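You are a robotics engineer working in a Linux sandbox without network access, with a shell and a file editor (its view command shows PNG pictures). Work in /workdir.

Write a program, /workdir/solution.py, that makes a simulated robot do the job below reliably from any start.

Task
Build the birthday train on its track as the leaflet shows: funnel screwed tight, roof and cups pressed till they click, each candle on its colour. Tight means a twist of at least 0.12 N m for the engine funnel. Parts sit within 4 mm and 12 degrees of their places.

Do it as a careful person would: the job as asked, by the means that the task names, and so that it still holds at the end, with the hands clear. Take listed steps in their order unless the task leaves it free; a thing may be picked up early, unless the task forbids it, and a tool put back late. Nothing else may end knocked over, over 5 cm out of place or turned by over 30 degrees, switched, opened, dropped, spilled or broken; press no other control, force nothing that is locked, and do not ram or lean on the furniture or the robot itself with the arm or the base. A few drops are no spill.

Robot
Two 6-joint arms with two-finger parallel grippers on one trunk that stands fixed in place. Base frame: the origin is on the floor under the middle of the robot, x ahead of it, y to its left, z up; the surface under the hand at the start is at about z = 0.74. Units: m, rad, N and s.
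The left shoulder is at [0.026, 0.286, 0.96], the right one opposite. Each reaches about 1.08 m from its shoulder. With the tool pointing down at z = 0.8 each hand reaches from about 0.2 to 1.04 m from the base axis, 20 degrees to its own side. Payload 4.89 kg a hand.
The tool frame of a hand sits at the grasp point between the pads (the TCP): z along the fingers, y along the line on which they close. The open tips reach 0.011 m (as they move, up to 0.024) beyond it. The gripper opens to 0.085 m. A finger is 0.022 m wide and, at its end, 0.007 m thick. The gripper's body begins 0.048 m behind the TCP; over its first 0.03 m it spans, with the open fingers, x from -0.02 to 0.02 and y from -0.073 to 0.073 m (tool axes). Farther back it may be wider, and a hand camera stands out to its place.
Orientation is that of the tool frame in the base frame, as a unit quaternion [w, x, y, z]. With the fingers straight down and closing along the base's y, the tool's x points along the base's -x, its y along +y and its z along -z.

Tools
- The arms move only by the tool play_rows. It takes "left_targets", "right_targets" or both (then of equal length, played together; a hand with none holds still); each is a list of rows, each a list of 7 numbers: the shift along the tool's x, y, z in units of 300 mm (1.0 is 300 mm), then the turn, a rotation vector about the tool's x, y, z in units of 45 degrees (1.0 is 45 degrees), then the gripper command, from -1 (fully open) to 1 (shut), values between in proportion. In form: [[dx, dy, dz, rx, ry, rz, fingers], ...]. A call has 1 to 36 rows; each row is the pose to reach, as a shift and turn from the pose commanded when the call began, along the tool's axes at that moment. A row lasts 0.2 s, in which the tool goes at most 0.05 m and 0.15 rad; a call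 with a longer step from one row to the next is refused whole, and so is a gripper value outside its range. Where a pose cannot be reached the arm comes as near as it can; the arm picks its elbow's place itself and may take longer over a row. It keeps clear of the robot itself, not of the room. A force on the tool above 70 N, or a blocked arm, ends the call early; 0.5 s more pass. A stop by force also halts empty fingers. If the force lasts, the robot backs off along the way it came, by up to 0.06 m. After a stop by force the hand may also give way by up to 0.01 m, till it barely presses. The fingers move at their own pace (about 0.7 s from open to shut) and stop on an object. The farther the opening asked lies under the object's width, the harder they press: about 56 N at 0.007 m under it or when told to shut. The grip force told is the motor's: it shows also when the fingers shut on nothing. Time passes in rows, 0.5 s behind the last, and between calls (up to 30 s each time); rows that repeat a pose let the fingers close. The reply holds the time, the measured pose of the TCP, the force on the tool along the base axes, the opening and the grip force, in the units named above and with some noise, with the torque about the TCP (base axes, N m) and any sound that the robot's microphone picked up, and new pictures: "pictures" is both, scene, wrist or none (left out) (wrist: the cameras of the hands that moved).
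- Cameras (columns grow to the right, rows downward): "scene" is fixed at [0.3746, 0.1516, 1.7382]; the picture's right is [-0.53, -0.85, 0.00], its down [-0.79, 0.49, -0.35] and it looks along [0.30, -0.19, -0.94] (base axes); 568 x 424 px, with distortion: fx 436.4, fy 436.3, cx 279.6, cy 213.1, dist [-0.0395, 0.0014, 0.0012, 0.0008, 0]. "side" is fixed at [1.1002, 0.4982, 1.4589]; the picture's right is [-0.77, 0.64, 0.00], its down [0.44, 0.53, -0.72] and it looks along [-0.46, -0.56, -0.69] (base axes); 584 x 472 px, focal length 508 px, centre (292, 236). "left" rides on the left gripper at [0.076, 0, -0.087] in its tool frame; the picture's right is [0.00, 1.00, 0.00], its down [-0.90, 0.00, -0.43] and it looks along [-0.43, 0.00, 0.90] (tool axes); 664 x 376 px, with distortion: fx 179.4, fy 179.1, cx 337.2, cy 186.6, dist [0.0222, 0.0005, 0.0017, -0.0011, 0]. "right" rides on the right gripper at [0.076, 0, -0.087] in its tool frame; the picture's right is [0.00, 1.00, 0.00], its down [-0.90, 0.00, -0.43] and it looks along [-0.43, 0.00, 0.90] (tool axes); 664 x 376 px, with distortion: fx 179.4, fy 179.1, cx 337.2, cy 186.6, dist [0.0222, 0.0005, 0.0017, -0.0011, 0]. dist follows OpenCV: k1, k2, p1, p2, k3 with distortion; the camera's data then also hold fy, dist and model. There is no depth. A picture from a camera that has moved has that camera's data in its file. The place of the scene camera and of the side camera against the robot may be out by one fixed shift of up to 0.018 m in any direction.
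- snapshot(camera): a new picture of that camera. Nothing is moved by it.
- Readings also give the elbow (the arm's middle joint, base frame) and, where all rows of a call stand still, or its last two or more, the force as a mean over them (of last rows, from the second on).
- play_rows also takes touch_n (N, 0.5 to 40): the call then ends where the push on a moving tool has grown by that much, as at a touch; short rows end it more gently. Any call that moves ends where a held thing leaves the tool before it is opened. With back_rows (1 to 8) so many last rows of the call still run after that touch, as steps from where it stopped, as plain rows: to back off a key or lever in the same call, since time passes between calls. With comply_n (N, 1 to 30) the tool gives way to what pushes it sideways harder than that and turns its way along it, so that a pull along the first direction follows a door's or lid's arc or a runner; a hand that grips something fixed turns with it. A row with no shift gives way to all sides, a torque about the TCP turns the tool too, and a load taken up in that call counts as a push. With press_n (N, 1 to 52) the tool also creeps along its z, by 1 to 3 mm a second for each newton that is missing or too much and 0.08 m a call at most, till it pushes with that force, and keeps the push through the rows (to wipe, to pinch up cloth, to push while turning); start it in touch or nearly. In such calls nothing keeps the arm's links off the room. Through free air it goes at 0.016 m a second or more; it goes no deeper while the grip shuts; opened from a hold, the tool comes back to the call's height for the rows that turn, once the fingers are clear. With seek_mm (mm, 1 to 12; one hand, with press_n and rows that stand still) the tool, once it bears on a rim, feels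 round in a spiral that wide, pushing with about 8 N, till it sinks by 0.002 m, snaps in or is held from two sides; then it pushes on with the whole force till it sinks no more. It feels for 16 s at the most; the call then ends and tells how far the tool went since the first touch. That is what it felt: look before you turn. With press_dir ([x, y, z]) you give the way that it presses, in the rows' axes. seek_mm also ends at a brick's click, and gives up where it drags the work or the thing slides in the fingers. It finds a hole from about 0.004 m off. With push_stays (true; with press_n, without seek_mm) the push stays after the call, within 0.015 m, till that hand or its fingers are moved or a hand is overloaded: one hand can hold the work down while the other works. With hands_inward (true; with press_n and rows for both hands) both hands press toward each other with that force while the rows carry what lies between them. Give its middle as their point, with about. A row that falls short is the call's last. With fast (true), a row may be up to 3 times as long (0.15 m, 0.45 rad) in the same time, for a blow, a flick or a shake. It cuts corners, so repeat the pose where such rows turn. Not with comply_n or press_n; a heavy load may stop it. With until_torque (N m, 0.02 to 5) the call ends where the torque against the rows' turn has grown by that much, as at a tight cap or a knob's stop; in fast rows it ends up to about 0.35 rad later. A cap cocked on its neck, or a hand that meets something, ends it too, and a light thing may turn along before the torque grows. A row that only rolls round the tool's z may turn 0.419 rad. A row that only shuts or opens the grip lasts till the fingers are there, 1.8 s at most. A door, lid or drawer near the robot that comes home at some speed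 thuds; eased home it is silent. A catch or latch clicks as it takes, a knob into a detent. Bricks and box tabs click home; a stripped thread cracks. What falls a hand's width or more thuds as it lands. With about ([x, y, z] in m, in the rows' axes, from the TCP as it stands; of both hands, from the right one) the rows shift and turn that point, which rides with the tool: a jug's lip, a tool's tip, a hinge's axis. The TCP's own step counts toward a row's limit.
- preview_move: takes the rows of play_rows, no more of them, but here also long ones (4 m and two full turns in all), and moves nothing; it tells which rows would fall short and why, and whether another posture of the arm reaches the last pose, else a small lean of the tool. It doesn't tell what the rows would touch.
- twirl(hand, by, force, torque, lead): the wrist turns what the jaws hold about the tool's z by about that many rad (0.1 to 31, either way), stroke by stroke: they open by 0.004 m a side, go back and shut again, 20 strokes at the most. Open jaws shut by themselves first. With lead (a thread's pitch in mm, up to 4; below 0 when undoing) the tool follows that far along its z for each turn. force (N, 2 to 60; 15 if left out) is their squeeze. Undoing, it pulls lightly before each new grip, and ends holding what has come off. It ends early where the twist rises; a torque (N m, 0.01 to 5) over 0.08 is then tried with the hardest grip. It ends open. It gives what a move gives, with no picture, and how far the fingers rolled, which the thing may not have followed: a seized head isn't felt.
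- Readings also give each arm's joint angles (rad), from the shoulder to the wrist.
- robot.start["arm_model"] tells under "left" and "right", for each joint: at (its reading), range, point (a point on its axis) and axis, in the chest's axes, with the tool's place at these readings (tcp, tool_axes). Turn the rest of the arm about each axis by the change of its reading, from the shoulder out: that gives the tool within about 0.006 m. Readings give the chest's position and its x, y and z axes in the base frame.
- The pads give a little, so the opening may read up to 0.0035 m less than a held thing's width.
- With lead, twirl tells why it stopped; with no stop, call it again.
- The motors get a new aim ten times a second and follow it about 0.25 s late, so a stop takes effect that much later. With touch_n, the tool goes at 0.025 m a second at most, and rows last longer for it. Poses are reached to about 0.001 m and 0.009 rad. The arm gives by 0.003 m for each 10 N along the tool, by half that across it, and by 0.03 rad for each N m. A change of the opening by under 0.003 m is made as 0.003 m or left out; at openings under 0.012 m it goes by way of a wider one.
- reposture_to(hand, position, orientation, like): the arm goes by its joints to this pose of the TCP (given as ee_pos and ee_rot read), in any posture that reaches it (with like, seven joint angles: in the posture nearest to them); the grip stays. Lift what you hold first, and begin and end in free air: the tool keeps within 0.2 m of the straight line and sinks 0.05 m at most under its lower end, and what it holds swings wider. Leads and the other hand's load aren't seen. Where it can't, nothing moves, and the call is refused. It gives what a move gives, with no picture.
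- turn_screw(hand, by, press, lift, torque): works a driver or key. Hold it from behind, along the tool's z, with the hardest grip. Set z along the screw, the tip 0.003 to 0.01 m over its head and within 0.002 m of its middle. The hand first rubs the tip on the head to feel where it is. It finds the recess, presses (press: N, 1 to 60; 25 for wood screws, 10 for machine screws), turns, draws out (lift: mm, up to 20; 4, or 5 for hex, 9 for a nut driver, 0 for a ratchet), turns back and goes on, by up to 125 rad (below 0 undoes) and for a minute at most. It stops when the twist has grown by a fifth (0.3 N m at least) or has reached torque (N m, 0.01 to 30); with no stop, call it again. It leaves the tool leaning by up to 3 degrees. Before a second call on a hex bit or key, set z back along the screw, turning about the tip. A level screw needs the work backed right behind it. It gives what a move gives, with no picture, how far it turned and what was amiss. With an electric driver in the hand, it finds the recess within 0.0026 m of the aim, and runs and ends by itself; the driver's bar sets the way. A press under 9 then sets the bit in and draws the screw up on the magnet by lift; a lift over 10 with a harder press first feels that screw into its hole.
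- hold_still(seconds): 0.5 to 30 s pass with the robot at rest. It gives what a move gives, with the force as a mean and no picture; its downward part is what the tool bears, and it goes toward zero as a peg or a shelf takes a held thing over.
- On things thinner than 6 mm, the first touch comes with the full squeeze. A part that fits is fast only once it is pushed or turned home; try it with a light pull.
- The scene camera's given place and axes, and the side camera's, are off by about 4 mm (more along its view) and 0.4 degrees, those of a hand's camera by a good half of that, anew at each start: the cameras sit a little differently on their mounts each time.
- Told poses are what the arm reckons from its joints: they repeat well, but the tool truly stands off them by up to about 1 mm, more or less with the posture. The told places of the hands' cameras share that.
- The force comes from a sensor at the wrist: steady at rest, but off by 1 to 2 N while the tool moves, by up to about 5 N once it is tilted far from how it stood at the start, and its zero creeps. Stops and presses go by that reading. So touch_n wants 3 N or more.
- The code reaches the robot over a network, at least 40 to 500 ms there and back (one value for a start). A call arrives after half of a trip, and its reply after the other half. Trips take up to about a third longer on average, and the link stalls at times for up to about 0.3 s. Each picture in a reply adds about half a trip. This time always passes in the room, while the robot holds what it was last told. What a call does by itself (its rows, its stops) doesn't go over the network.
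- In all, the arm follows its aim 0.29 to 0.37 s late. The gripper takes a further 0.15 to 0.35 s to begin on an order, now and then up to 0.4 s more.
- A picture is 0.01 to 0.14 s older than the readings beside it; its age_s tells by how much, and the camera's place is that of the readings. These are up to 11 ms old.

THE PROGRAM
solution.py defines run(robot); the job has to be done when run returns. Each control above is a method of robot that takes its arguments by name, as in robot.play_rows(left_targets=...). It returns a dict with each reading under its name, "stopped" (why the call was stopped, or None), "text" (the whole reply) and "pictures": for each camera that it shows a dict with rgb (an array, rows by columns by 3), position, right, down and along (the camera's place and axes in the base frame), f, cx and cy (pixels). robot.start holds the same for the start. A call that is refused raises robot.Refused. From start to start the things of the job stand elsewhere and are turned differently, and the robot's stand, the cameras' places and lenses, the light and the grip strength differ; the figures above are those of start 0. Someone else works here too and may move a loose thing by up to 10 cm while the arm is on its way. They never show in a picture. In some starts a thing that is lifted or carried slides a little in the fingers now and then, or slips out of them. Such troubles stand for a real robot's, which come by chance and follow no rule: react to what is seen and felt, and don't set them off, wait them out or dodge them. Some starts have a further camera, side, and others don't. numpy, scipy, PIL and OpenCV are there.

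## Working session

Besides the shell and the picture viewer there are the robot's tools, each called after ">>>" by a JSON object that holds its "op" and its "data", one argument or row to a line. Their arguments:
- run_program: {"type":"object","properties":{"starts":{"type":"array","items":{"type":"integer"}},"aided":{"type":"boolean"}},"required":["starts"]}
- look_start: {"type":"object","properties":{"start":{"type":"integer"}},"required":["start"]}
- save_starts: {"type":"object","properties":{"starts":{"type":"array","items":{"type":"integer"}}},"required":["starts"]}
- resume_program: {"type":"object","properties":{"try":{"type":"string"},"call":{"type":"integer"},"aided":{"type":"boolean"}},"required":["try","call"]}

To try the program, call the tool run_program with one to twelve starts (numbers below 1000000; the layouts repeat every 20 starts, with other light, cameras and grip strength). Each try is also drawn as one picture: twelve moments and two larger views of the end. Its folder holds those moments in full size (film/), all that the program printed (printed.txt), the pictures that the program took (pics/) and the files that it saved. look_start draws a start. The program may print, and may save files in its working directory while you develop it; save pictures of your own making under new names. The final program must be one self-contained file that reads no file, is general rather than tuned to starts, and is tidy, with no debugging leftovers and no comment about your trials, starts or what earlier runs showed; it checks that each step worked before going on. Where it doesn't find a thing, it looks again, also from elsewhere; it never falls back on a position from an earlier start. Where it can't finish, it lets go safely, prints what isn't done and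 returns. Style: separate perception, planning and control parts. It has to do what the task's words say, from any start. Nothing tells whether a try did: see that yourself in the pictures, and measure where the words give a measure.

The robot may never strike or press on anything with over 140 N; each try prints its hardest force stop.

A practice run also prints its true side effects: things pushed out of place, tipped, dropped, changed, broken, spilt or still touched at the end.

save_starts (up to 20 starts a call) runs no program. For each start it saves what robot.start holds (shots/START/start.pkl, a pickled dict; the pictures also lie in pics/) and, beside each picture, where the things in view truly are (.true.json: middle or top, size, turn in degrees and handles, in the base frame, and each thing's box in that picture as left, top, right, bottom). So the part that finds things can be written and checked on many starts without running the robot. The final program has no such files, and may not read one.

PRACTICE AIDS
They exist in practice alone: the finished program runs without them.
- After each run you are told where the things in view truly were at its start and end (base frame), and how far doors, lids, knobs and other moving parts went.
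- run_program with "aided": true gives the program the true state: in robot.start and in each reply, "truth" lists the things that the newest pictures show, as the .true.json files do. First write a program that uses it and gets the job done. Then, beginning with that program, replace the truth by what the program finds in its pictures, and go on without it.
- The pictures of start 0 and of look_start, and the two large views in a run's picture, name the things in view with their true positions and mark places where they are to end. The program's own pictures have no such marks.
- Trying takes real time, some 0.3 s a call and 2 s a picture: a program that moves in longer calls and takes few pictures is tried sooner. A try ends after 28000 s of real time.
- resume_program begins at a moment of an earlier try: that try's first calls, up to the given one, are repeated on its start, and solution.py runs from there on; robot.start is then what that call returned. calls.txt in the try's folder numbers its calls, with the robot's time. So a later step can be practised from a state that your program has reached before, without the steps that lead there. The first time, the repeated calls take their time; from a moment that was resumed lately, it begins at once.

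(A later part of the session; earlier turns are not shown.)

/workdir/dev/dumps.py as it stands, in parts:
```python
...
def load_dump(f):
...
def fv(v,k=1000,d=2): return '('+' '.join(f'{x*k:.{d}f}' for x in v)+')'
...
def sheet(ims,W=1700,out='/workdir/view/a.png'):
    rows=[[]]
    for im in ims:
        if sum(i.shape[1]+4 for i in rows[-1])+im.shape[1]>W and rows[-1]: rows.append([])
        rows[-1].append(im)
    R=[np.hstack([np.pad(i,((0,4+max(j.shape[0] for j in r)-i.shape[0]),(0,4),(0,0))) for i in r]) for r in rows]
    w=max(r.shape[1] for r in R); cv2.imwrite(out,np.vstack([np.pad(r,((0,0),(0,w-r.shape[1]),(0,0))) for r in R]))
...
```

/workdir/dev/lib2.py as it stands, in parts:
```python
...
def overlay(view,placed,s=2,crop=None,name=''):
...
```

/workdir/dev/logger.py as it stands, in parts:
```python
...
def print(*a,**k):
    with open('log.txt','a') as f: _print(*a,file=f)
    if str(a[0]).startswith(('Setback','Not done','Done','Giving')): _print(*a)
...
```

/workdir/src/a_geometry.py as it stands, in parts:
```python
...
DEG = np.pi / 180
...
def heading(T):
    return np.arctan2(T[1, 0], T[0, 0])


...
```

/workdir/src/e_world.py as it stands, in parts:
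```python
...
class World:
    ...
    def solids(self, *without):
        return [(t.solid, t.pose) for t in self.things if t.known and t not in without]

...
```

>>> {"op": "run_program", "data": {
  "starts": [29,30,31,32,33,34,35,36,37,38,39,44]
}}

```text
start 29: the program ran to its end; ended at 808 s after 328 calls; force stops 0; side effects: none; picture: runs/021_start29/film.png
truly, at the start (base frame, m): train track middle [0.796, -0.083, 0.759], turned -90.0 degrees; engine chassis middle [0.632, 0.118, 0.774], turned 3.0 degrees; engine boiler middle [0.717, 0.303, 0.758], turned -26.0 degrees; engine cab middle [0.904, 0.276, 0.76], turned 75.0 degrees; train wagon middle [0.47, -0.16, 0.754], turned -138.0 degrees; birthday candle middle [0.791, -0.414, 0.78], turned -87.0 degrees; train wagon middle [0.614, 0.0, 0.754], turned 124.0 degrees; birthday candle middle [0.707, -0.418, 0.78], turned -87.0 degrees; train wagon middle [0.603, -0.317, 0.754], turned 178.0 degrees; birthday candle middle [0.833, -0.412, 0.78], turned -87.0 degrees; train wagon middle [0.491, -0.038, 0.754], turned 102.0 degrees; birthday candle middle [0.749, -0.416, 0.78], turned -87.0 degrees; sun figure middle [0.82, 0.326, 0.791], turned -74.0 degrees; number figure middle [0.838, 0.263, 0.791], turned -74.0 degrees; engine funnel middle [0.542, 0.22, 0.754], turned -121.0 degrees; cab roof middle [0.722, 0.23, 0.747], turned -66.0 degrees
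truly, at the end (base frame, m): train track middle [0.796, -0.083, 0.759], turned -90.0 degrees; engine chassis middle [0.781, 0.081, 0.785], turned -90.0 degrees; engine boiler middle [0.781, 0.101, 0.791], turned -89.0 degrees; engine cab middle [0.781, 0.049, 0.793], turned 90.0 degrees; train wagon middle [0.78, -0.02, 0.765], turned -90.0 degrees; birthday candle middle [0.78, -0.02, 0.807], turned -55.0 degrees; train wagon middle [0.781, -0.101, 0.765], turned -90.0 degrees; birthday candle middle [0.781, -0.1, 0.807], turned -53.0 degrees; train wagon middle [0.78, -0.181, 0.765], turned -90.0 degrees; birthday candle middle [0.78, -0.181, 0.807], turned -61.0 degrees; train wagon middle [0.779, -0.261, 0.765], turned -90.0 degrees; birthday candle middle [0.779, -0.261, 0.807], turned -74.0 degrees; sun figure middle [0.836, 0.03, 0.797], turned -90.0 degrees; number figure middle [0.835, -0.155, 0.797], turned -90.0 degrees; engine funnel middle [0.781, 0.103, 0.817], turned -135.0 degrees; cab roof middle [0.781, 0.049, 0.821], turned -90.0 degrees
Done: the train is built

start 30: the program ran to its end; ended at 721 s after 329 calls; force stops 0; side effects: none; picture: runs/021_start30/film.png
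truly, at the start (base frame, m): train track middle [0.746, 0.017, 0.759], turned -90.0 degrees; engine chassis middle [0.623, 0.122, 0.774], turned -95.0 degrees; engine boiler middle [0.773, 0.319, 0.758], turned 52.0 degrees; engine cab middle [0.759, 0.426, 0.76], turned -11.0 degrees; train wagon middle [0.497, -0.333, 0.754], turned 34.0 degrees; birthday candle middle [0.684, -0.314, 0.78], turned -101.0 degrees; train wagon middle [0.445, 0.134, 0.754], turned -91.0 degrees; birthday candle middle [0.602, -0.299, 0.78], turned -101.0 degrees; train wagon middle [0.587, -0.038, 0.754], turned -55.0 degrees; birthday candle middle [0.725, -0.322, 0.78], turned -101.0 degrees; train wagon middle [0.439, 0.019, 0.754], turned -75.0 degrees; birthday candle middle [0.643, -0.307, 0.78], turned -101.0 degrees; sun figure middle [0.909, 0.366, 0.791], turned -119.0 degrees; number figure middle [0.878, 0.309, 0.791], turned -119.0 degrees; engine funnel middle [0.52, 0.41, 0.754], turned -121.0 degrees; cab roof middle [0.504, 0.275, 0.747], turned -32.0 degrees
truly, at the end (base frame, m): train track middle [0.746, 0.017, 0.759], turned -90.0 degrees; engine chassis middle [0.73, 0.179, 0.785], turned -90.0 degrees; engine boiler middle [0.73, 0.198, 0.791], turned -89.0 degrees; engine cab middle [0.731, 0.147, 0.793], turned 1.0 degrees; train wagon middle [0.73, 0.076, 0.765], turned -90.0 degrees; birthday candle middle [0.73, 0.076, 0.807], turned -75.0 degrees; train wagon middle [0.73, -0.003, 0.765], turned -90.0 degrees; birthday candle middle [0.73, -0.004, 0.807], turned -88.0 degrees; train wagon middle [0.73, -0.084, 0.765], turned -90.0 degrees; birthday candle middle [0.729, -0.084, 0.807], turned -92.0 degrees; train wagon middle [0.729, -0.163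, 0.765], turned -90.0 degrees; birthday candle middle [0.729, -0.163, 0.807], turned -77.0 degrees; sun figure middle [0.785, 0.13, 0.797], turned 90.0 degrees; number figure middle [0.785, -0.055, 0.797], turned -90.0 degrees; engine funnel middle [0.73, 0.201, 0.817], turned -162.0 degrees; cab roof middle [0.731, 0.147, 0.821], turned 2.0 degrees
Done: the train is built

start 31: the program ran to its end; ended at 1273 s after 473 calls; force stops 0; side effects: none; picture: runs/021_start31/film.png
truly, at the start (base frame, m): train track middle [0.846, -0.033, 0.759], turned -90.0 degrees; engine chassis middle [0.717, 0.087, 0.774], turned 117.0 degrees; engine boiler middle [0.962, 0.452, 0.758], turned -108.0 degrees; engine cab middle [0.605, 0.201, 0.76], turned -96.0 degrees; train wagon middle [0.71, -0.345, 0.754], turned 97.0 degrees; birthday candle middle [0.892, -0.406, 0.78], turned -88.0 degrees; train wagon middle [0.569, 0.092, 0.754], turned 132.0 degrees; birthday candle middle [0.808, -0.409, 0.78], turned -88.0 degrees; train wagon middle [0.579, -0.017, 0.754], turned -164.0 degrees; birthday candle middle [0.934, -0.405, 0.78], turned -88.0 degrees; train wagon middle [0.582, -0.174, 0.754], turned 76.0 degrees; birthday candle middle [0.85, -0.407, 0.78], turned -88.0 degrees; sun figure middle [0.875, 0.329, 0.791], turned -90.0 degrees; number figure middle [0.875, 0.264, 0.791], turned -90.0 degrees; engine funnel middle [0.661, 0.3, 0.754], turned 34.0 degrees; cab roof middle [0.708, 0.23, 0.747], turned 122.0 degrees
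truly, at the end (base frame, m): train track middle [0.846, -0.033, 0.759], turned -90.0 degrees; engine chassis middle [0.83, 0.129, 0.785], turned -90.0 degrees; engine boiler middle [0.831, 0.148, 0.791], turned -89.0 degrees; engine cab middle [0.831, 0.097, 0.793], turned -89.0 degrees; train wagon middle [0.83, 0.027, 0.765], turned -90.0 degrees; birthday candle middle [0.83, 0.027, 0.807], turned -72.0 degrees; train wagon middle [0.829, -0.053, 0.765], turned -90.0 degrees; birthday candle middle [0.829, -0.053, 0.807], turned -68.0 degrees; train wagon middle [0.829, -0.134, 0.765], turned -90.0 degrees; birthday candle middle [0.829, -0.134, 0.807], turned -71.0 degrees; train wagon middle [0.829, -0.214, 0.765], turned -90.0 degrees; birthday candle middle [0.829, -0.214, 0.807], turned -84.0 degrees; sun figure middle [0.875, 0.331, 0.791], turned -90.0 degrees; number figure middle [0.875, 0.266, 0.791], turned -90.0 degrees; engine funnel middle [0.83, 0.151, 0.817], turned 9.0 degrees; cab roof middle [0.831, 0.097, 0.821], turned 90.0 degrees
Setback: no grasp brings the pink candle to its place
Setback: the fingers met something on the way to the number
Setback: the fingers met something on the way to the number
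Setback: the fingers met something on the way to the number
Setback: the fingers met something on the way to the number
Setback: the fingers met something on the way to the number
Setback: the fingers met something on the way to the number
Setback: the fingers met something on the way to the number
Setback: the fingers met something on the way to the number
Giving up: too many setbacks
Not done: number, sun

start 32: the program ran to its end; ended at 850 s after 332 calls; force stops 0; side effects: none; picture: runs/021_start32/film.png
truly, at the start (base frame, m): train track middle [0.796, -0.133, 0.759], turned -90.0 degrees; engine chassis middle [0.615, 0.003, 0.774], turned -86.0 degrees; engine boiler middle [0.639, 0.169, 0.758], turned -65.0 degrees; engine cab middle [0.936, 0.183, 0.76], turned -162.0 degrees; train wagon middle [0.671, -0.151, 0.754], turned -87.0 degrees; birthday candle middle [0.822, -0.483, 0.78], turned -116.0 degrees; train wagon middle [0.512, -0.102, 0.754], turned 156.0 degrees; birthday candle middle [0.746, -0.446, 0.78], turned -116.0 degrees; train wagon middle [0.42, -0.338, 0.754], turned 136.0 degrees; birthday candle middle [0.86, -0.501, 0.78], turned -116.0 degrees; train wagon middle [0.431, 0.112, 0.754], turned -59.0 degrees; birthday candle middle [0.784, -0.465, 0.78], turned -116.0 degrees; sun figure middle [0.763, 0.26, 0.791], turned -128.0 degrees; number figure middle [0.723, 0.209, 0.791], turned -128.0 degrees; engine funnel middle [0.545, 0.061, 0.754], turned 8.0 degrees; cab roof middle [0.561, 0.232, 0.747], turned -143.0 degrees
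truly, at the end (base frame, m): train track middle [0.796, -0.133, 0.759], turned -90.0 degrees; engine chassis middle [0.779, 0.031, 0.785], turned -89.0 degrees; engine boiler middle [0.779, 0.05, 0.791], turned -89.0 degrees; engine cab middle [0.78, 0.0, 0.793], turned -179.0 degrees; train wagon middle [0.78, -0.071, 0.765], turned -90.0 degrees; birthday candle middle [0.78, -0.072, 0.807], turned -89.0 degrees; train wagon middle [0.78, -0.151, 0.765], turned -89.0 degrees; birthday candle middle [0.78, -0.152, 0.807], turned -90.0 degrees; train wagon middle [0.78, -0.231, 0.765], turned -89.0 degrees; birthday candle middle [0.78, -0.231, 0.807], turned -105.0 degrees; train wagon middle [0.78, -0.311, 0.765], turned -90.0 degrees; birthday candle middle [0.781, -0.311, 0.807], turned -96.0 degrees; sun figure middle [0.834, -0.019, 0.797], turned 90.0 degrees; number figure middle [0.835, -0.204, 0.797], turned -90.0 degrees; engine funnel middle [0.779, 0.053, 0.817], turned 0.0 degrees; cab roof middle [0.78, -0.001, 0.821], turned -179.0 degrees
Done: the train is built

start 33: the program ran to its end; ended at 860 s after 326 calls; force stops 0; side effects: none; picture: runs/021_start33/film.png
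truly, at the start (base frame, m): train track middle [0.749, -0.01, 0.759], turned -89.0 degrees; engine chassis middle [0.425, 0.289, 0.774], turned 89.0 degrees; engine boiler middle [0.668, 0.377, 0.758], turned 28.0 degrees; engine cab middle [0.677, 0.306, 0.76], turned 71.0 degrees; train wagon middle [0.481, -0.188, 0.754], turned -89.0 degrees; birthday candle middle [0.743, -0.326, 0.78], turned -92.0 degrees; train wagon middle [0.545, 0.025, 0.754], turned -10.0 degrees; birthday candle middle [0.659, -0.323, 0.78], turned -92.0 degrees; train wagon middle [0.621, -0.171, 0.754], turned -126.0 degrees; birthday candle middle [0.785, -0.328, 0.78], turned -92.0 degrees; train wagon middle [0.552, 0.254, 0.754], turned -29.0 degrees; birthday candle middle [0.701, -0.325, 0.78], turned -92.0 degrees; sun figure middle [0.755, 0.403, 0.791], turned -72.0 degrees; number figure middle [0.774, 0.341, 0.791], turned -72.0 degrees; engine funnel middle [0.636, 0.234, 0.754], turned -179.0 degrees; cab roof middle [0.579, 0.423, 0.747], turned -160.0 degrees
truly, at the end (base frame, m): train track middle [0.749, -0.01, 0.759], turned -89.0 degrees; engine chassis middle [0.732, 0.154, 0.785], turned -88.0 degrees; engine boiler middle [0.731, 0.173, 0.791], turned -88.0 degrees; engine cab middle [0.733, 0.122, 0.793], turned 92.0 degrees; train wagon middle [0.733, 0.051, 0.765], turned -91.0 degrees; birthday candle middle [0.732, 0.05, 0.807], turned -61.0 degrees; train wagon middle [0.732, -0.029, 0.765], turned -89.0 degrees; birthday candle middle [0.732, -0.029, 0.807], turned -74.0 degrees; train wagon middle [0.734, -0.109, 0.765], turned -89.0 degrees; birthday candle middle [0.734, -0.11, 0.807], turned -75.0 degrees; train wagon middle [0.736, -0.19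, 0.765], turned -88.0 degrees; birthday candle middle [0.736, -0.189, 0.807], turned -69.0 degrees; sun figure middle [0.787, 0.104, 0.797], turned -89.0 degrees; number figure middle [0.789, -0.081, 0.797], turned -89.0 degrees; engine funnel middle [0.731, 0.175, 0.817], turned 158.0 degrees; cab roof middle [0.733, 0.121, 0.821], turned -178.0 degrees
Done: the train is built

start 34: the program ran to its end; ended at 925 s after 394 calls; force stops 0; side effects: none; picture: runs/021_start34/film.png
truly, at the start (base frame, m): train track middle [0.89, -0.158, 0.759], turned -91.0 degrees; engine chassis middle [0.792, 0.357, 0.774], turned -130.0 degrees; engine boiler middle [0.564, 0.181, 0.758], turned -106.0 degrees; engine cab middle [0.648, 0.194, 0.76], turned 108.0 degrees; train wagon middle [1.082, -0.406, 0.754], turned 21.0 degrees; birthday candle middle [0.811, -0.446, 0.78], turned -91.0 degrees; train wagon middle [0.584, -0.08, 0.754], turned -4.0 degrees; birthday candle middle [0.727, -0.445, 0.78], turned -91.0 degrees; train wagon middle [0.676, -0.273, 0.754], turned -84.0 degrees; birthday candle middle [0.853, -0.446, 0.78], turned -91.0 degrees; train wagon middle [0.721, -0.02, 0.754], turned 10.0 degrees; birthday candle middle [0.769, -0.445, 0.78], turned -91.0 degrees; sun figure middle [0.909, 0.21, 0.791], turned -77.0 degrees; number figure middle [0.924, 0.147, 0.791], turned -77.0 degrees; engine funnel middle [0.772, 0.171, 0.754], turned 47.0 degrees; cab roof middle [0.897, 0.305, 0.747], turned -97.0 degrees
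truly, at the end (base frame, m): train track middle [0.89, -0.158, 0.759], turned -91.0 degrees; engine chassis middle [0.876, 0.006, 0.785], turned -90.0 degrees; engine boiler middle [0.876, 0.025, 0.791], turned -90.0 degrees; engine cab middle [0.877, -0.026, 0.793], turned 90.0 degrees; train wagon middle [0.874, -0.095, 0.765], turned -92.0 degrees; birthday candle middle [0.874, -0.095, 0.807], turned -68.0 degrees; train wagon middle [0.873, -0.176, 0.765], turned -89.0 degrees; birthday candle middle [0.873, -0.176, 0.807], turned -74.0 degrees; train wagon middle [0.873, -0.255, 0.765], turned -91.0 degrees; birthday candle middle [0.872, -0.256, 0.807], turned -75.0 degrees; train wagon middle [0.871, -0.336, 0.765], turned -91.0 degrees; birthday candle middle [0.871, -0.336, 0.807], turned -82.0 degrees; sun figure middle [0.927, -0.045, 0.797], turned -91.0 degrees; number figure middle [0.928, -0.23, 0.797], turned -91.0 degrees; engine funnel middle [0.876, 0.028, 0.817], turned 27.0 degrees; cab roof middle [0.876, -0.026, 0.821], turned 0.0 degrees
Setback: the yellow wagon slipped out of the fingers
Done: the train is built

start 35: the program ran to its end; ended at 831 s after 338 calls; force stops 0; side effects: none; picture: runs/021_start35/film.png
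truly, at the start (base frame, m): train track middle [0.746, -0.133, 0.759], turned -90.0 degrees; engine chassis middle [0.572, 0.32, 0.774], turned 131.0 degrees; engine boiler middle [0.5, 0.081, 0.758], turned 165.0 degrees; engine cab middle [0.541, -0.001, 0.76], turned 114.0 degrees; train wagon middle [0.48, -0.211, 0.754], turned 122.0 degrees; birthday candle middle [0.692, -0.437, 0.78], turned -70.0 degrees; train wagon middle [0.627, 0.161, 0.754], turned 91.0 degrees; birthday candle middle [0.614, -0.466, 0.78], turned -70.0 degrees; train wagon middle [0.594, -0.314, 0.754], turned 102.0 degrees; birthday candle middle [0.732, -0.423, 0.78], turned -70.0 degrees; train wagon middle [0.636, -0.113, 0.754], turned 74.0 degrees; birthday candle middle [0.653, -0.452, 0.78], turned -70.0 degrees; sun figure middle [0.726, 0.25, 0.791], turned -105.0 degrees; number figure middle [0.709, 0.187, 0.791], turned -105.0 degrees; engine funnel middle [0.541, 0.179, 0.754], turned 35.0 degrees; cab roof middle [0.475, -0.08, 0.747], turned -55.0 degrees
truly, at the end (base frame, m): train track middle [0.746, -0.133, 0.759], turned -90.0 degrees; engine chassis middle [0.731, 0.031, 0.785], turned -90.0 degrees; engine boiler middle [0.73, 0.05, 0.791], turned -89.0 degrees; engine cab middle [0.731, -0.001, 0.793], turned 90.0 degrees; train wagon middle [0.73, -0.071, 0.765], turned -91.0 degrees; birthday candle middle [0.729, -0.072, 0.807], turned -26.0 degrees; train wagon middle [0.73, -0.152, 0.765], turned -89.0 degrees; birthday candle middle [0.73, -0.152, 0.807], turned -39.0 degrees; train wagon middle [0.73, -0.232, 0.765], turned -90.0 degrees; birthday candle middle [0.731, -0.232, 0.807], turned -56.0 degrees; train wagon middle [0.73, -0.312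, 0.765], turned -89.0 degrees; birthday candle middle [0.73, -0.313, 0.807], turned -52.0 degrees; sun figure middle [0.786, -0.019, 0.797], turned 90.0 degrees; number figure middle [0.785, -0.205, 0.797], turned -90.0 degrees; engine funnel middle [0.731, 0.052, 0.817], turned 13.0 degrees; cab roof middle [0.731, -0.002, 0.821], turned -90.0 degrees
Done: the train is built

start 36: the program ran to its end; ended at 850 s after 359 calls; force stops 0; side effects: none; picture: runs/021_start36/film.png
truly, at the start (base frame, m): train track middle [0.763, -0.055, 0.759], turned -91.0 degrees; engine chassis middle [0.642, 0.191, 0.774], turned -83.0 degrees; engine boiler middle [0.594, 0.357, 0.758], turned 174.0 degrees; engine cab middle [0.703, 0.337, 0.76], turned 152.0 degrees; train wagon middle [0.65, -0.053, 0.754], turned -105.0 degrees; birthday candle middle [0.819, -0.376, 0.78], turned -83.0 degrees; train wagon middle [0.51, -0.135, 0.754], turned -66.0 degrees; birthday candle middle [0.736, -0.386, 0.78], turned -83.0 degrees; train wagon middle [0.779, -0.51, 0.754], turned 6.0 degrees; birthday candle middle [0.861, -0.371, 0.78], turned -83.0 degrees; train wagon middle [0.419, 0.11, 0.754], turned -148.0 degrees; birthday candle middle [0.778, -0.381, 0.78], turned -83.0 degrees; sun figure middle [0.886, 0.314, 0.791], turned -126.0 degrees; number figure middle [0.848, 0.261, 0.791], turned -126.0 degrees; engine funnel middle [0.724, 0.274, 0.754], turned -25.0 degrees; cab roof middle [0.476, 0.239, 0.747], turned 93.0 degrees
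truly, at the end (base frame, m): train track middle [0.762, -0.056, 0.759], turned -91.0 degrees; engine chassis middle [0.75, 0.108, 0.785], turned -91.0 degrees; engine boiler middle [0.75, 0.127, 0.791], turned -90.0 degrees; engine cab middle [0.75, 0.076, 0.793], turned 179.0 degrees; train wagon middle [0.748, 0.007, 0.765], turned -92.0 degrees; birthday candle middle [0.748, 0.007, 0.807], turned -57.0 degrees; train wagon middle [0.747, -0.072, 0.765], turned -91.0 degrees; birthday candle middle [0.747, -0.072, 0.807], turned -64.0 degrees; train wagon middle [0.744, -0.152, 0.765], turned -92.0 degrees; birthday candle middle [0.744, -0.152, 0.807], turned -62.0 degrees; train wagon middle [0.741, -0.232, 0.765], turned -91.0 degrees; birthday candle middle [0.741, -0.232, 0.807], turned -76.0 degrees; sun figure middle [0.804, 0.056, 0.797], turned 89.0 degrees; number figure middle [0.8, -0.129, 0.797], turned -91.0 degrees; engine funnel middle [0.751, 0.13, 0.817], turned -53.0 degrees; cab roof middle [0.75, 0.076, 0.821], turned 89.0 degrees
Setback: the cup 3 does not sit in its place
Done: the train is built

start 37: the program ran to its end; ended at 773 s after 332 calls; force stops 0; side effects: none; picture: runs/021_start37/film.png
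truly, at the start (base frame, m): train track middle [0.787, -0.031, 0.759], turned -92.0 degrees; engine chassis middle [0.414, 0.062, 0.774], turned 143.0 degrees; engine boiler middle [0.991, 0.306, 0.758], turned 46.0 degrees; engine cab middle [0.592, 0.35, 0.76], turned -141.0 degrees; train wagon middle [0.669, -0.073, 0.754], turned -85.0 degrees; birthday candle middle [0.745, -0.363, 0.78], turned -87.0 degrees; train wagon middle [0.623, 0.059, 0.754], turned 28.0 degrees; birthday candle middle [0.661, -0.367, 0.78], turned -87.0 degrees; train wagon middle [0.631, -0.456, 0.754], turned 18.0 degrees; birthday candle middle [0.787, -0.361, 0.78], turned -87.0 degrees; train wagon middle [0.682, 0.285, 0.754], turned -135.0 degrees; birthday candle middle [0.703, -0.365, 0.78], turned -87.0 degrees; sun figure middle [0.835, 0.372, 0.791], turned -91.0 degrees; number figure middle [0.834, 0.307, 0.791], turned -91.0 degrees; engine funnel middle [0.546, 0.154, 0.754], turned -79.0 degrees; cab roof middle [0.666, 0.191, 0.747], turned 18.0 degrees
truly, at the end (base frame, m): train track middle [0.787, -0.031, 0.759], turned -92.0 degrees; engine chassis middle [0.777, 0.132, 0.785], turned -91.0 degrees; engine boiler middle [0.778, 0.151, 0.791], turned -92.0 degrees; engine cab middle [0.777, 0.1, 0.793], turned 179.0 degrees; train wagon middle [0.774, 0.029, 0.765], turned -92.0 degrees; birthday candle middle [0.773, 0.029, 0.807], turned -49.0 degrees; train wagon middle [0.77, -0.05, 0.765], turned -92.0 degrees; birthday candle middle [0.769, -0.051, 0.807], turned -76.0 degrees; train wagon middle [0.767, -0.131, 0.765], turned -91.0 degrees; birthday candle middle [0.766, -0.131, 0.807], turned -61.0 degrees; train wagon middle [0.765, -0.212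, 0.765], turned -92.0 degrees; birthday candle middle [0.765, -0.212, 0.807], turned -75.0 degrees; sun figure middle [0.83, 0.08, 0.797], turned 88.0 degrees; number figure middle [0.824, -0.104, 0.797], turned -92.0 degrees; engine funnel middle [0.778, 0.154, 0.817], turned -94.0 degrees; cab roof middle [0.777, 0.1, 0.821], turned -1.0 degrees
Done: the train is built

start 38: the program ran to its end; ended at 864 s after 358 calls; force stops 0; side effects: none; picture: runs/021_start38/film.png
truly, at the start (base frame, m): train track middle [0.789, -0.133, 0.759], turned -89.0 degrees; engine chassis middle [0.632, 0.223, 0.774], turned 153.0 degrees; engine boiler middle [0.487, 0.282, 0.758], turned 69.0 degrees; engine cab middle [0.982, 0.192, 0.76], turned 161.0 degrees; train wagon middle [0.496, 0.095, 0.754], turned -60.0 degrees; birthday candle middle [0.798, -0.424, 0.78], turned -88.0 degrees; train wagon middle [0.498, -0.13, 0.754], turned 66.0 degrees; birthday candle middle [0.714, -0.426, 0.78], turned -88.0 degrees; train wagon middle [0.465, -0.016, 0.754], turned 162.0 degrees; birthday candle middle [0.84, -0.423, 0.78], turned -88.0 degrees; train wagon middle [0.666, -0.12, 0.754], turned 64.0 degrees; birthday candle middle [0.756, -0.425, 0.78], turned -88.0 degrees; sun figure middle [0.775, 0.23, 0.791], turned -92.0 degrees; number figure middle [0.773, 0.166, 0.791], turned -92.0 degrees; engine funnel middle [0.978, 0.306, 0.754], turned 59.0 degrees; cab roof middle [0.862, 0.25, 0.747], turned -86.0 degrees
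truly, at the end (base frame, m): train track middle [0.789, -0.133, 0.759], turned -89.0 degrees; engine chassis middle [0.771, 0.03, 0.785], turned -88.0 degrees; engine boiler middle [0.77, 0.049, 0.791], turned -88.0 degrees; engine cab middle [0.772, -0.002, 0.793], turned -87.0 degrees; train wagon middle [0.773, -0.073, 0.765], turned -90.0 degrees; birthday candle middle [0.773, -0.073, 0.807], turned -66.0 degrees; train wagon middle [0.773, -0.152, 0.765], turned -89.0 degrees; birthday candle middle [0.772, -0.152, 0.807], turned -58.0 degrees; train wagon middle [0.774, -0.233, 0.765], turned -88.0 degrees; birthday candle middle [0.774, -0.233, 0.807], turned -77.0 degrees; train wagon middle [0.776, -0.313, 0.765], turned -89.0 degrees; birthday candle middle [0.775, -0.314, 0.807], turned -81.0 degrees; sun figure middle [0.826, -0.019, 0.797], turned -89.0 degrees; number figure middle [0.83, -0.204, 0.797], turned -90.0 degrees; engine funnel middle [0.77, 0.052, 0.817], turned -116.0 degrees; cab roof middle [0.772, -0.002, 0.821], turned -88.0 degrees
Setback: the number is not where it was
Done: the train is built

start 39: the program ran to its end; ended at 772 s after 324 calls; force stops 0; side effects: none; picture: runs/021_start39/film.png
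truly, at the start (base frame, m): train track middle [0.796, -0.033, 0.759], turned -90.0 degrees; engine chassis middle [0.416, 0.25, 0.774], turned -2.0 degrees; engine boiler middle [0.723, 0.337, 0.758], turned -152.0 degrees; engine cab middle [0.831, 0.436, 0.76], turned 59.0 degrees; train wagon middle [0.61, -0.068, 0.754], turned -66.0 degrees; birthday candle middle [0.828, -0.374, 0.78], turned -96.0 degrees; train wagon middle [0.527, -0.06, 0.754], turned -87.0 degrees; birthday candle middle [0.744, -0.365, 0.78], turned -96.0 degrees; train wagon middle [0.429, -0.117, 0.754], turned 42.0 degrees; birthday candle middle [0.87, -0.378, 0.78], turned -96.0 degrees; train wagon middle [0.482, 0.104, 0.754], turned 165.0 degrees; birthday candle middle [0.786, -0.369, 0.78], turned -96.0 degrees; sun figure middle [0.822, 0.323, 0.791], turned -96.0 degrees; number figure middle [0.815, 0.258, 0.791], turned -96.0 degrees; engine funnel middle [0.558, 0.372, 0.754], turned 81.0 degrees; cab roof middle [0.965, 0.362, 0.747], turned -72.0 degrees
truly, at the end (base frame, m): train track middle [0.796, -0.033, 0.759], turned -90.0 degrees; engine chassis middle [0.78, 0.13, 0.785], turned -89.0 degrees; engine boiler middle [0.78, 0.149, 0.791], turned -89.0 degrees; engine cab middle [0.781, 0.098, 0.793], turned 91.0 degrees; train wagon middle [0.78, 0.027, 0.765], turned -92.0 degrees; birthday candle middle [0.779, 0.027, 0.807], turned -62.0 degrees; train wagon middle [0.779, -0.054, 0.765], turned -89.0 degrees; birthday candle middle [0.779, -0.055, 0.807], turned -83.0 degrees; train wagon middle [0.78, -0.133, 0.765], turned -90.0 degrees; birthday candle middle [0.78, -0.133, 0.807], turned -78.0 degrees; train wagon middle [0.78, -0.214, 0.765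], turned -90.0 degrees; birthday candle middle [0.78, -0.214, 0.807], turned -112.0 degrees; sun figure middle [0.835, 0.08, 0.797], turned 90.0 degrees; number figure middle [0.835, -0.105, 0.797], turned -90.0 degrees; engine funnel middle [0.78, 0.152, 0.817], turned 62.0 degrees; cab roof middle [0.781, 0.098, 0.821], turned -89.0 degrees
Done: the train is built

start 44: the program ran to its end; ended at 826 s after 336 calls; force stops 0; side effects: none; picture: runs/021_start44/film.png
truly, at the start (base frame, m): train track middle [0.842, 0.02, 0.759], turned -88.0 degrees; engine chassis middle [0.499, 0.122, 0.774], turned 106.0 degrees; engine boiler middle [0.537, 0.33, 0.758], turned 124.0 degrees; engine cab middle [0.58, 0.163, 0.76], turned -73.0 degrees; train wagon middle [0.689, -0.077, 0.754], turned -167.0 degrees; birthday candle middle [0.821, -0.339, 0.78], turned -91.0 degrees; train wagon middle [0.67, 0.162, 0.754], turned -67.0 degrees; birthday candle middle [0.738, -0.338, 0.78], turned -91.0 degrees; train wagon middle [0.498, -0.263, 0.754], turned -9.0 degrees; birthday candle middle [0.863, -0.34, 0.78], turned -91.0 degrees; train wagon middle [0.653, -0.172, 0.754], turned -180.0 degrees; birthday candle middle [0.78, -0.338, 0.78], turned -91.0 degrees; sun figure middle [0.84, 0.421, 0.791], turned -88.0 degrees; number figure middle [0.842, 0.356, 0.791], turned -88.0 degrees; engine funnel middle [0.684, 0.38, 0.754], turned 82.0 degrees; cab roof middle [0.742, 0.461, 0.747], turned -51.0 degrees
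truly, at the end (base frame, m): train track middle [0.843, 0.021, 0.759], turned -88.0 degrees; engine chassis middle [0.82, 0.184, 0.785], turned -89.0 degrees; engine boiler middle [0.82, 0.203, 0.791], turned -89.0 degrees; engine cab middle [0.821, 0.152, 0.793], turned -88.0 degrees; train wagon middle [0.823, 0.083, 0.765], turned -88.0 degrees; birthday candle middle [0.823, 0.083, 0.807], turned 168.0 degrees; train wagon middle [0.826, 0.002, 0.765], turned -88.0 degrees; birthday candle middle [0.826, 0.002, 0.807], turned -73.0 degrees; train wagon middle [0.829, -0.079, 0.765], turned -87.0 degrees; birthday candle middle [0.829, -0.079, 0.807], turned -74.0 degrees; train wagon middle [0.832, -0.159, 0.765], turned -88.0 degrees; birthday candle middle [0.832, -0.159, 0.807], turned -90.0 degrees; sun figure middle [0.877, 0.135, 0.797], turned 92.0 degrees; number figure middle [0.884, -0.05, 0.797], turned -88.0 degrees; engine funnel middle [0.82, 0.206, 0.817], turned 39.0 degrees; cab roof middle [0.821, 0.152, 0.821], turned -89.0 degrees
Done: the train is built
```

```bash
cd /workdir && grep -n -A45 "no grasp brings the pink candle" runs/021_start31/log.txt | cut -c1-250 | head -70; grep -B12 "no grasp brings the pink candle" runs/021_start31/log.txt | cut -c1-250
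```

```text
148:Setback: no grasp brings the pink candle to its place
149-  SETBACK call 328 t 830.4 [('left', None, '(0.420 0.520 1.071)', 0.0853, 0.085), ('right', None, '(0.898 -0.403 0.886)', 0.0853, 0.085)] 
150-    spot (0.892 -0.406 0.788) 0.142
151-    spot (0.892 -0.406 0.788) 0.136
152-  anyhow pink candle 5 1.67/0.90 up1.00 1.66/0.88 up-1.00 1.26/0.59 up1.00 0.25/0.16 up0.86 0.21/0.16 up0.71 (0.892 -0.406 0.781) cpu 76
153--- pink candle seen True *m0.90(0.22 -0.15 -0.14)(0.04 -0.03 0.14) m0.89 (0.892 -0.406 0.745)
154-  grip right y tilt 0 gap 11.9 F (-0.7 0.5 -0.1) N 36.7 
155-  inhand *m0.73(0.10 -0.08 0.05)(-0.02 0.06 0.00) m0.73(0.07 -0.07 0.20)(-0.05 0.20 0.00) gap 11.9
156-  target True m0.85(-0.58 -0.87 0.06)(-0.09 -0.14 0.63)
157-  felt (-0.03 0.28 0.27)(0.02 -0.31 0.05) F (-1.1 -0.2 -0.3) M [0.05, -0.16, 0.02] gap 11.9 stopped in row 11 (right hand): touch
158-  placed pink candle m0.80  (-0.24 0.49 0.35)(-0.54 0.01 -0.07) 
159-  t 886.1 cpu 78 call 346
160--- teal candle seen True m0.56 *m0.57(0.38 0.38 3.86)(-1.04 -0.38 -0.85) m0.56 (0.809 -0.410 0.744)
161-  grip right y tilt 1 gap 11.9 F (-1.0 0.0 0.3) N 34.1 
162-  inhand m0.40(-0.10 -0.07 -0.06)(0.07 -0.05 0.00) *m0.65(0.11 -0.13 -1.46)(0.21 0.50 0.01) gap 11.9
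163-  target True m0.73(-1.21 -0.49 0.36)(0.03 -0.18 -0.02)
164-  felt (-0.24 0.56 0.44)(0.20 -0.42 0.01) F (-0.4 0.2 -0.1) M [-0.02, -0.07, 0.01] gap 11.9 stopped in row 11 (right hand): touch
165-  placed teal candle m0.73  (-0.38 0.10 0.25)(-0.08 -0.45 -0.04) 
166-  t 913.0 cpu 80 call 359
167--- yellow candle seen True *m0.63(-0.06 0.09 0.21)(0.06 0.02 0.94) m0.54 m0.57 m0.57 m0.57 m0.60 m0.58 (0.935 -0.405 0.740)
168-  grip right y tilt 0 gap 11.9 F (-0.9 -0.3 -0.4) N 33.1 
169-  inhand m0.59(-0.21 -0.09 -0.07)(0.08 -0.20 -0.00) *m0.85(0.18 -0.14 -3.46)(0.14 0.88 -0.00) gap 11.9
170-  target True m0.87(-0.35 0.21 0.05)(-0.03 0.01 0.09)
171-  felt (0.24 0.22 -0.75)(-0.07 0.06 -0.10) F (-0.9 -0.2 0.5) M [0.03, -0.1, 0.02] gap 11.9 stopped in row 11 (right hand): touch
172-  placed yellow candle m0.86  (-0.35 -0.31 0.22)(-0.14 0.15 0.19) 
173-  t 939.3 cpu 82 call 372
174--- purple candle seen True m0.69 *m0.70(-1.53 0.65 0.17)(-0.01 0.02 0.53) (0.850 -0.409 0.740)
175-  grip right y tilt 0 gap 11.9 F (-0.9 0.3 -0.4) N 35.3 
176-  inhand m0.14(-0.00 -0.03 -0.00)(0.03 -0.00 -0.00) *m0.63(-0.02 -0.08 -5.14)(-0.00 0.33 -0.00) gap 11.9
177-  target True m0.82(-1.23 -0.12 0.19)(0.01 0.04 0.04)
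178-  felt (-0.28 -0.32 0.69)(0.06 0.20 -0.28) F (-0.3 0.5 0.7) M [-0.04, -0.08, 0.01] gap 11.9 stopped in row 11 (right hand): touch
179-  placed purple candle m0.76  (0.26 -0.34 0.14)(0.09 -0.34 -0.19) 
180-  t 964.3 cpu 84 call 385
181--- number seen True m0.04 m0.60 *m0.66(0.45 -0.45 0.04)(-0.02 -0.08 5.88) (0.875 0.259 0.740)
182--- number seen True m0.62 *m0.65(-2.40 0.18 1.57)(-0.13 0.06 -0.99) m0.16 (0.877 0.259 0.742)
183-Setback: the fingers met something on the way to the number
184-  SETBACK call 393 t 985.2 [('left', None, '(0.872 0.264 0.833)', 0.0659, 0.0655), ('right', None, '(0.422 -0.522 1.070)', 0.0205, 0.02)] stopped in row 9 (left hand): touch
185-    spot (0.876 0.263 0.797) 0.159
186-    spot (0.876 0.263 0.798) 0.157
187-  anyhow number 5 1.54/0.69 up1.00 1.47/0.71 up1.00 0.83/0.29 up-1.00 0.79/0.24 up0.93 0.77/0.23 up0.96 (0.875 0.264 0.790) cpu 100
188--- number seen True *m0.77(-0.24 -0.05 0.69)(0.02 -0.07 -0.26) m0.76 m0.26 (0.875 0.259 0.745)
189-Setback: the fingers met something on the way to the number
190-  SETBACK call 404 t 1024.8 [('left', None, '(0.870 0.264 0.832)', 0.0659, 0.0655), ('right', None, '(0.422 -0.522 1.070)', 0.0205, 0.02)] stopped in row 10 (left hand): touch
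191-    spot (0.877 0.264 0.797) 0.157
192-    spot (0.876 0.264 0.798) 0.156
193-  anyhow number 5 1.58/0.73 up1.00 1.49/0.74 up1.00 0.85/0.31 up-1.00 0.79/0.23 up0.94 0.71/0.20 up0.95 (0.875 0.265 0.790) cpu 116
  inhand *m0.88(0.06 0.02 -0.03)(-0.01 -0.05 -0.00) m0.90(-0.43 -0.05 -0.23)(-0.03 -4.88 -0.00) gap 26.7
  target True m0.86(-0.18 0.13 0.21)(0.04 0.12 0.16)
  felt (-0.08 0.50 1.15)(0.04 0.11 0.17) F (-1.0 -0.1 1.7) M [0.01, -0.14, 0.01] gap 26.7 stopped in row 9 (right hand): touch
  placed cup 4 m0.82  (-0.31 0.73 0.84)(2.76 0.15 -0.20) 
  felt (-0.39 -0.04 1.67)(-0.23 -0.00 -0.08) F (-0.6 -0.1 0.7) M [0.04, -0.08, 0.01] gap 0.0 stopped in row 5 (right hand): touch
  pressed (0.41 -0.14 1.47)(-0.23 -0.12 -0.08) F (-2.9 -0.9 11.4) M [0.0, -0.01, 0.01] gap 0.0 
  pressed (0.61 -0.24 1.27)(-0.23 -0.34 -0.08) F (-4.0 -1.0 21.9) M [0.03, 0.04, 0.01] gap 0.0 
  pressed (0.31 -0.34 0.07)(-0.11 -0.46 -0.08) F (-2.9 -0.4 28.5) M [0.0, 0.09, 0.02] gap 0.0 heard: snap
  t 713.1 cpu 55 call 281
    spot (0.893 -0.410 0.787) 0.039
    spot (0.892 -0.406 0.788) 0.121
  anyhow pink candle 5 1.64/0.90 up-1.00 1.63/0.89 up1.00 0.62/0.23 up-0.94 0.18/0.16 up0.73 0.17/0.17 up0.67 (0.892 -0.406 0.775) cpu 67
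Setback: no grasp brings the pink candle to its place
```

```bash
cd /workdir && head -8 runs/021_start31/log.txt | cut -c1-250; grep -h SURVEY runs/02*/log.txt runs/019*/log.txt; grep -c "search missing" runs/021*/log.txt; ls runs/021_start31/pics | head -12; sed -n '186,230p' runs/021_start31/log.txt | grep -A1 "Setback" | cut -c1-220 | head -12
```

```text
SURVEY missing ['sun', 'number', 'pink candle']
  search missing ['sun', 'number', 'pink candle']
  search missing ['sun', 'number', 'pink candle']
  search missing ['sun', 'number', 'pink candle']
  search missing ['sun', 'number', 'pink candle']
  search missing ['sun', 'number', 'pink candle']
  search missing ['sun', 'number', 'pink candle']
  search missing ['sun', 'number', 'pink candle']
SURVEY missing []
SURVEY missing []
SURVEY missing []
SURVEY missing []
SURVEY missing ['sun', 'number', 'pink candle']
SURVEY missing []
SURVEY missing []
SURVEY missing []
SURVEY missing []
SURVEY missing []
SURVEY missing []
SURVEY missing []
SURVEY missing []
SURVEY missing []
SURVEY missing []
SURVEY missing []
SURVEY missing []
SURVEY missing []
SURVEY missing ['cup 4']
SURVEY missing []
SURVEY missing []
SURVEY missing []
SURVEY missing ['cup 4']
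SURVEY missing []
runs/021_start29/log.txt:0
runs/021_start30/log.txt:0
runs/021_start31/log.txt:24
runs/021_start32/log.txt:0
runs/021_start33/log.txt:0
runs/021_start34/log.txt:0
runs/021_start35/log.txt:0
runs/021_start36/log.txt:0
runs/021_start37/log.txt:0
runs/021_start38/log.txt:0
runs/021_start39/log.txt:0
runs/021_start44/log.txt:0
000_left.json
000_left.png
000_right.json
000_right.png
000_scene.json
000_scene.png
000_side.json
000_side.png
002_left.json
002_left.png
003_left.json
003_left.png
Setback: the fingers met something on the way to the number
  SETBACK call 404 t 1024.8 [('left', None, '(0.870 0.264 0.832)', 0.0659, 0.0655), ('right', None, '(0.422 -0.522 1.070)', 0.0205, 0.02)] stopped in row 10 (left hand): touch
--
Setback: the fingers met something on the way to the number
  SETBACK call 415 t 1064.3 [('left', None, '(0.871 0.265 0.832)', 0.0659, 0.0655), ('right', None, '(0.422 -0.522 1.070)', 0.0205, 0.02)] stopped in row 10 (left hand): touch
--
Setback: the fingers met something on the way to the number
  SETBACK call 426 t 1104.6 [('left', None, '(0.871 0.265 0.832)', 0.0659, 0.0655), ('right', None, '(0.422 -0.522 1.070)', 0.0205, 0.02)] stopped in row 9 (left hand): touch
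--
Setback: the fingers met something on the way to the number
  SETBACK call 437 t 1145.4 [('left', None, '(0.870 0.265 0.832)', 0.0659, 0.0655), ('right', None, '(0.422 -0.522 1.070)', 0.0205, 0.02)] stopped in row 10 (left hand): touch
--
```

```bash
cd /workdir && export OMP_NUM_THREADS=1 && cat > /tmp/r4.py <<'E'
exec(open('/workdir/dev/dumps.py').read())
fs=sorted(glob.glob('runs/021_start31/d*search*'),key=lambda f:int(f.split('_')[-1][:-4])); ims=[]
for f in fs[:4]:
    w,N,views,_=load_dump(f); ims.append(overlay(views[0],w.solids(),1,name=f[-12:]))
for t in w.things: print(t.name,t.known and fv(t.middle,1,3),t.known and round(heading(t.pose)/DEG),t.base and t.base.name)
sheet(ims,1400)
E
python /tmp/r4.py
```

```text
track (0.848 -0.042 0.759) -90 None
leaflet (1.010 0.057 0.871) -90 None
candle rack (0.871 0.311 0.751) 90 None
figure rack (0.845 -0.400 0.752) 4 None
chassis (0.722 0.079 0.774) 116 None
pink wagon (0.706 -0.342 0.754) 98 None
teal wagon (0.564 0.093 0.754) 132 None
yellow wagon (0.578 -0.023 0.754) 20 None
purple wagon (0.578 -0.172 0.754) 76 None
boiler (0.957 0.451 0.759) -110 None
cab (0.606 0.193 0.760) 81 None
roof (0.704 0.228 0.747) 31 None
sun False False None
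number False False None
pink candle False False None
teal candle (0.807 -0.411 0.775) 27 None
yellow candle (0.935 -0.405 0.775) -35 None
purple candle (0.849 -0.415 0.775) -56 None
cup 1 (0.508 -0.286 0.749) -4 None
cup 2 (0.707 -0.067 0.749) 5 None
cup 3 (0.717 -0.142 0.749) -7 None
cup 4 (0.617 -0.338 0.749) 0 None
funnel (0.657 0.300 0.755) -19 None
```

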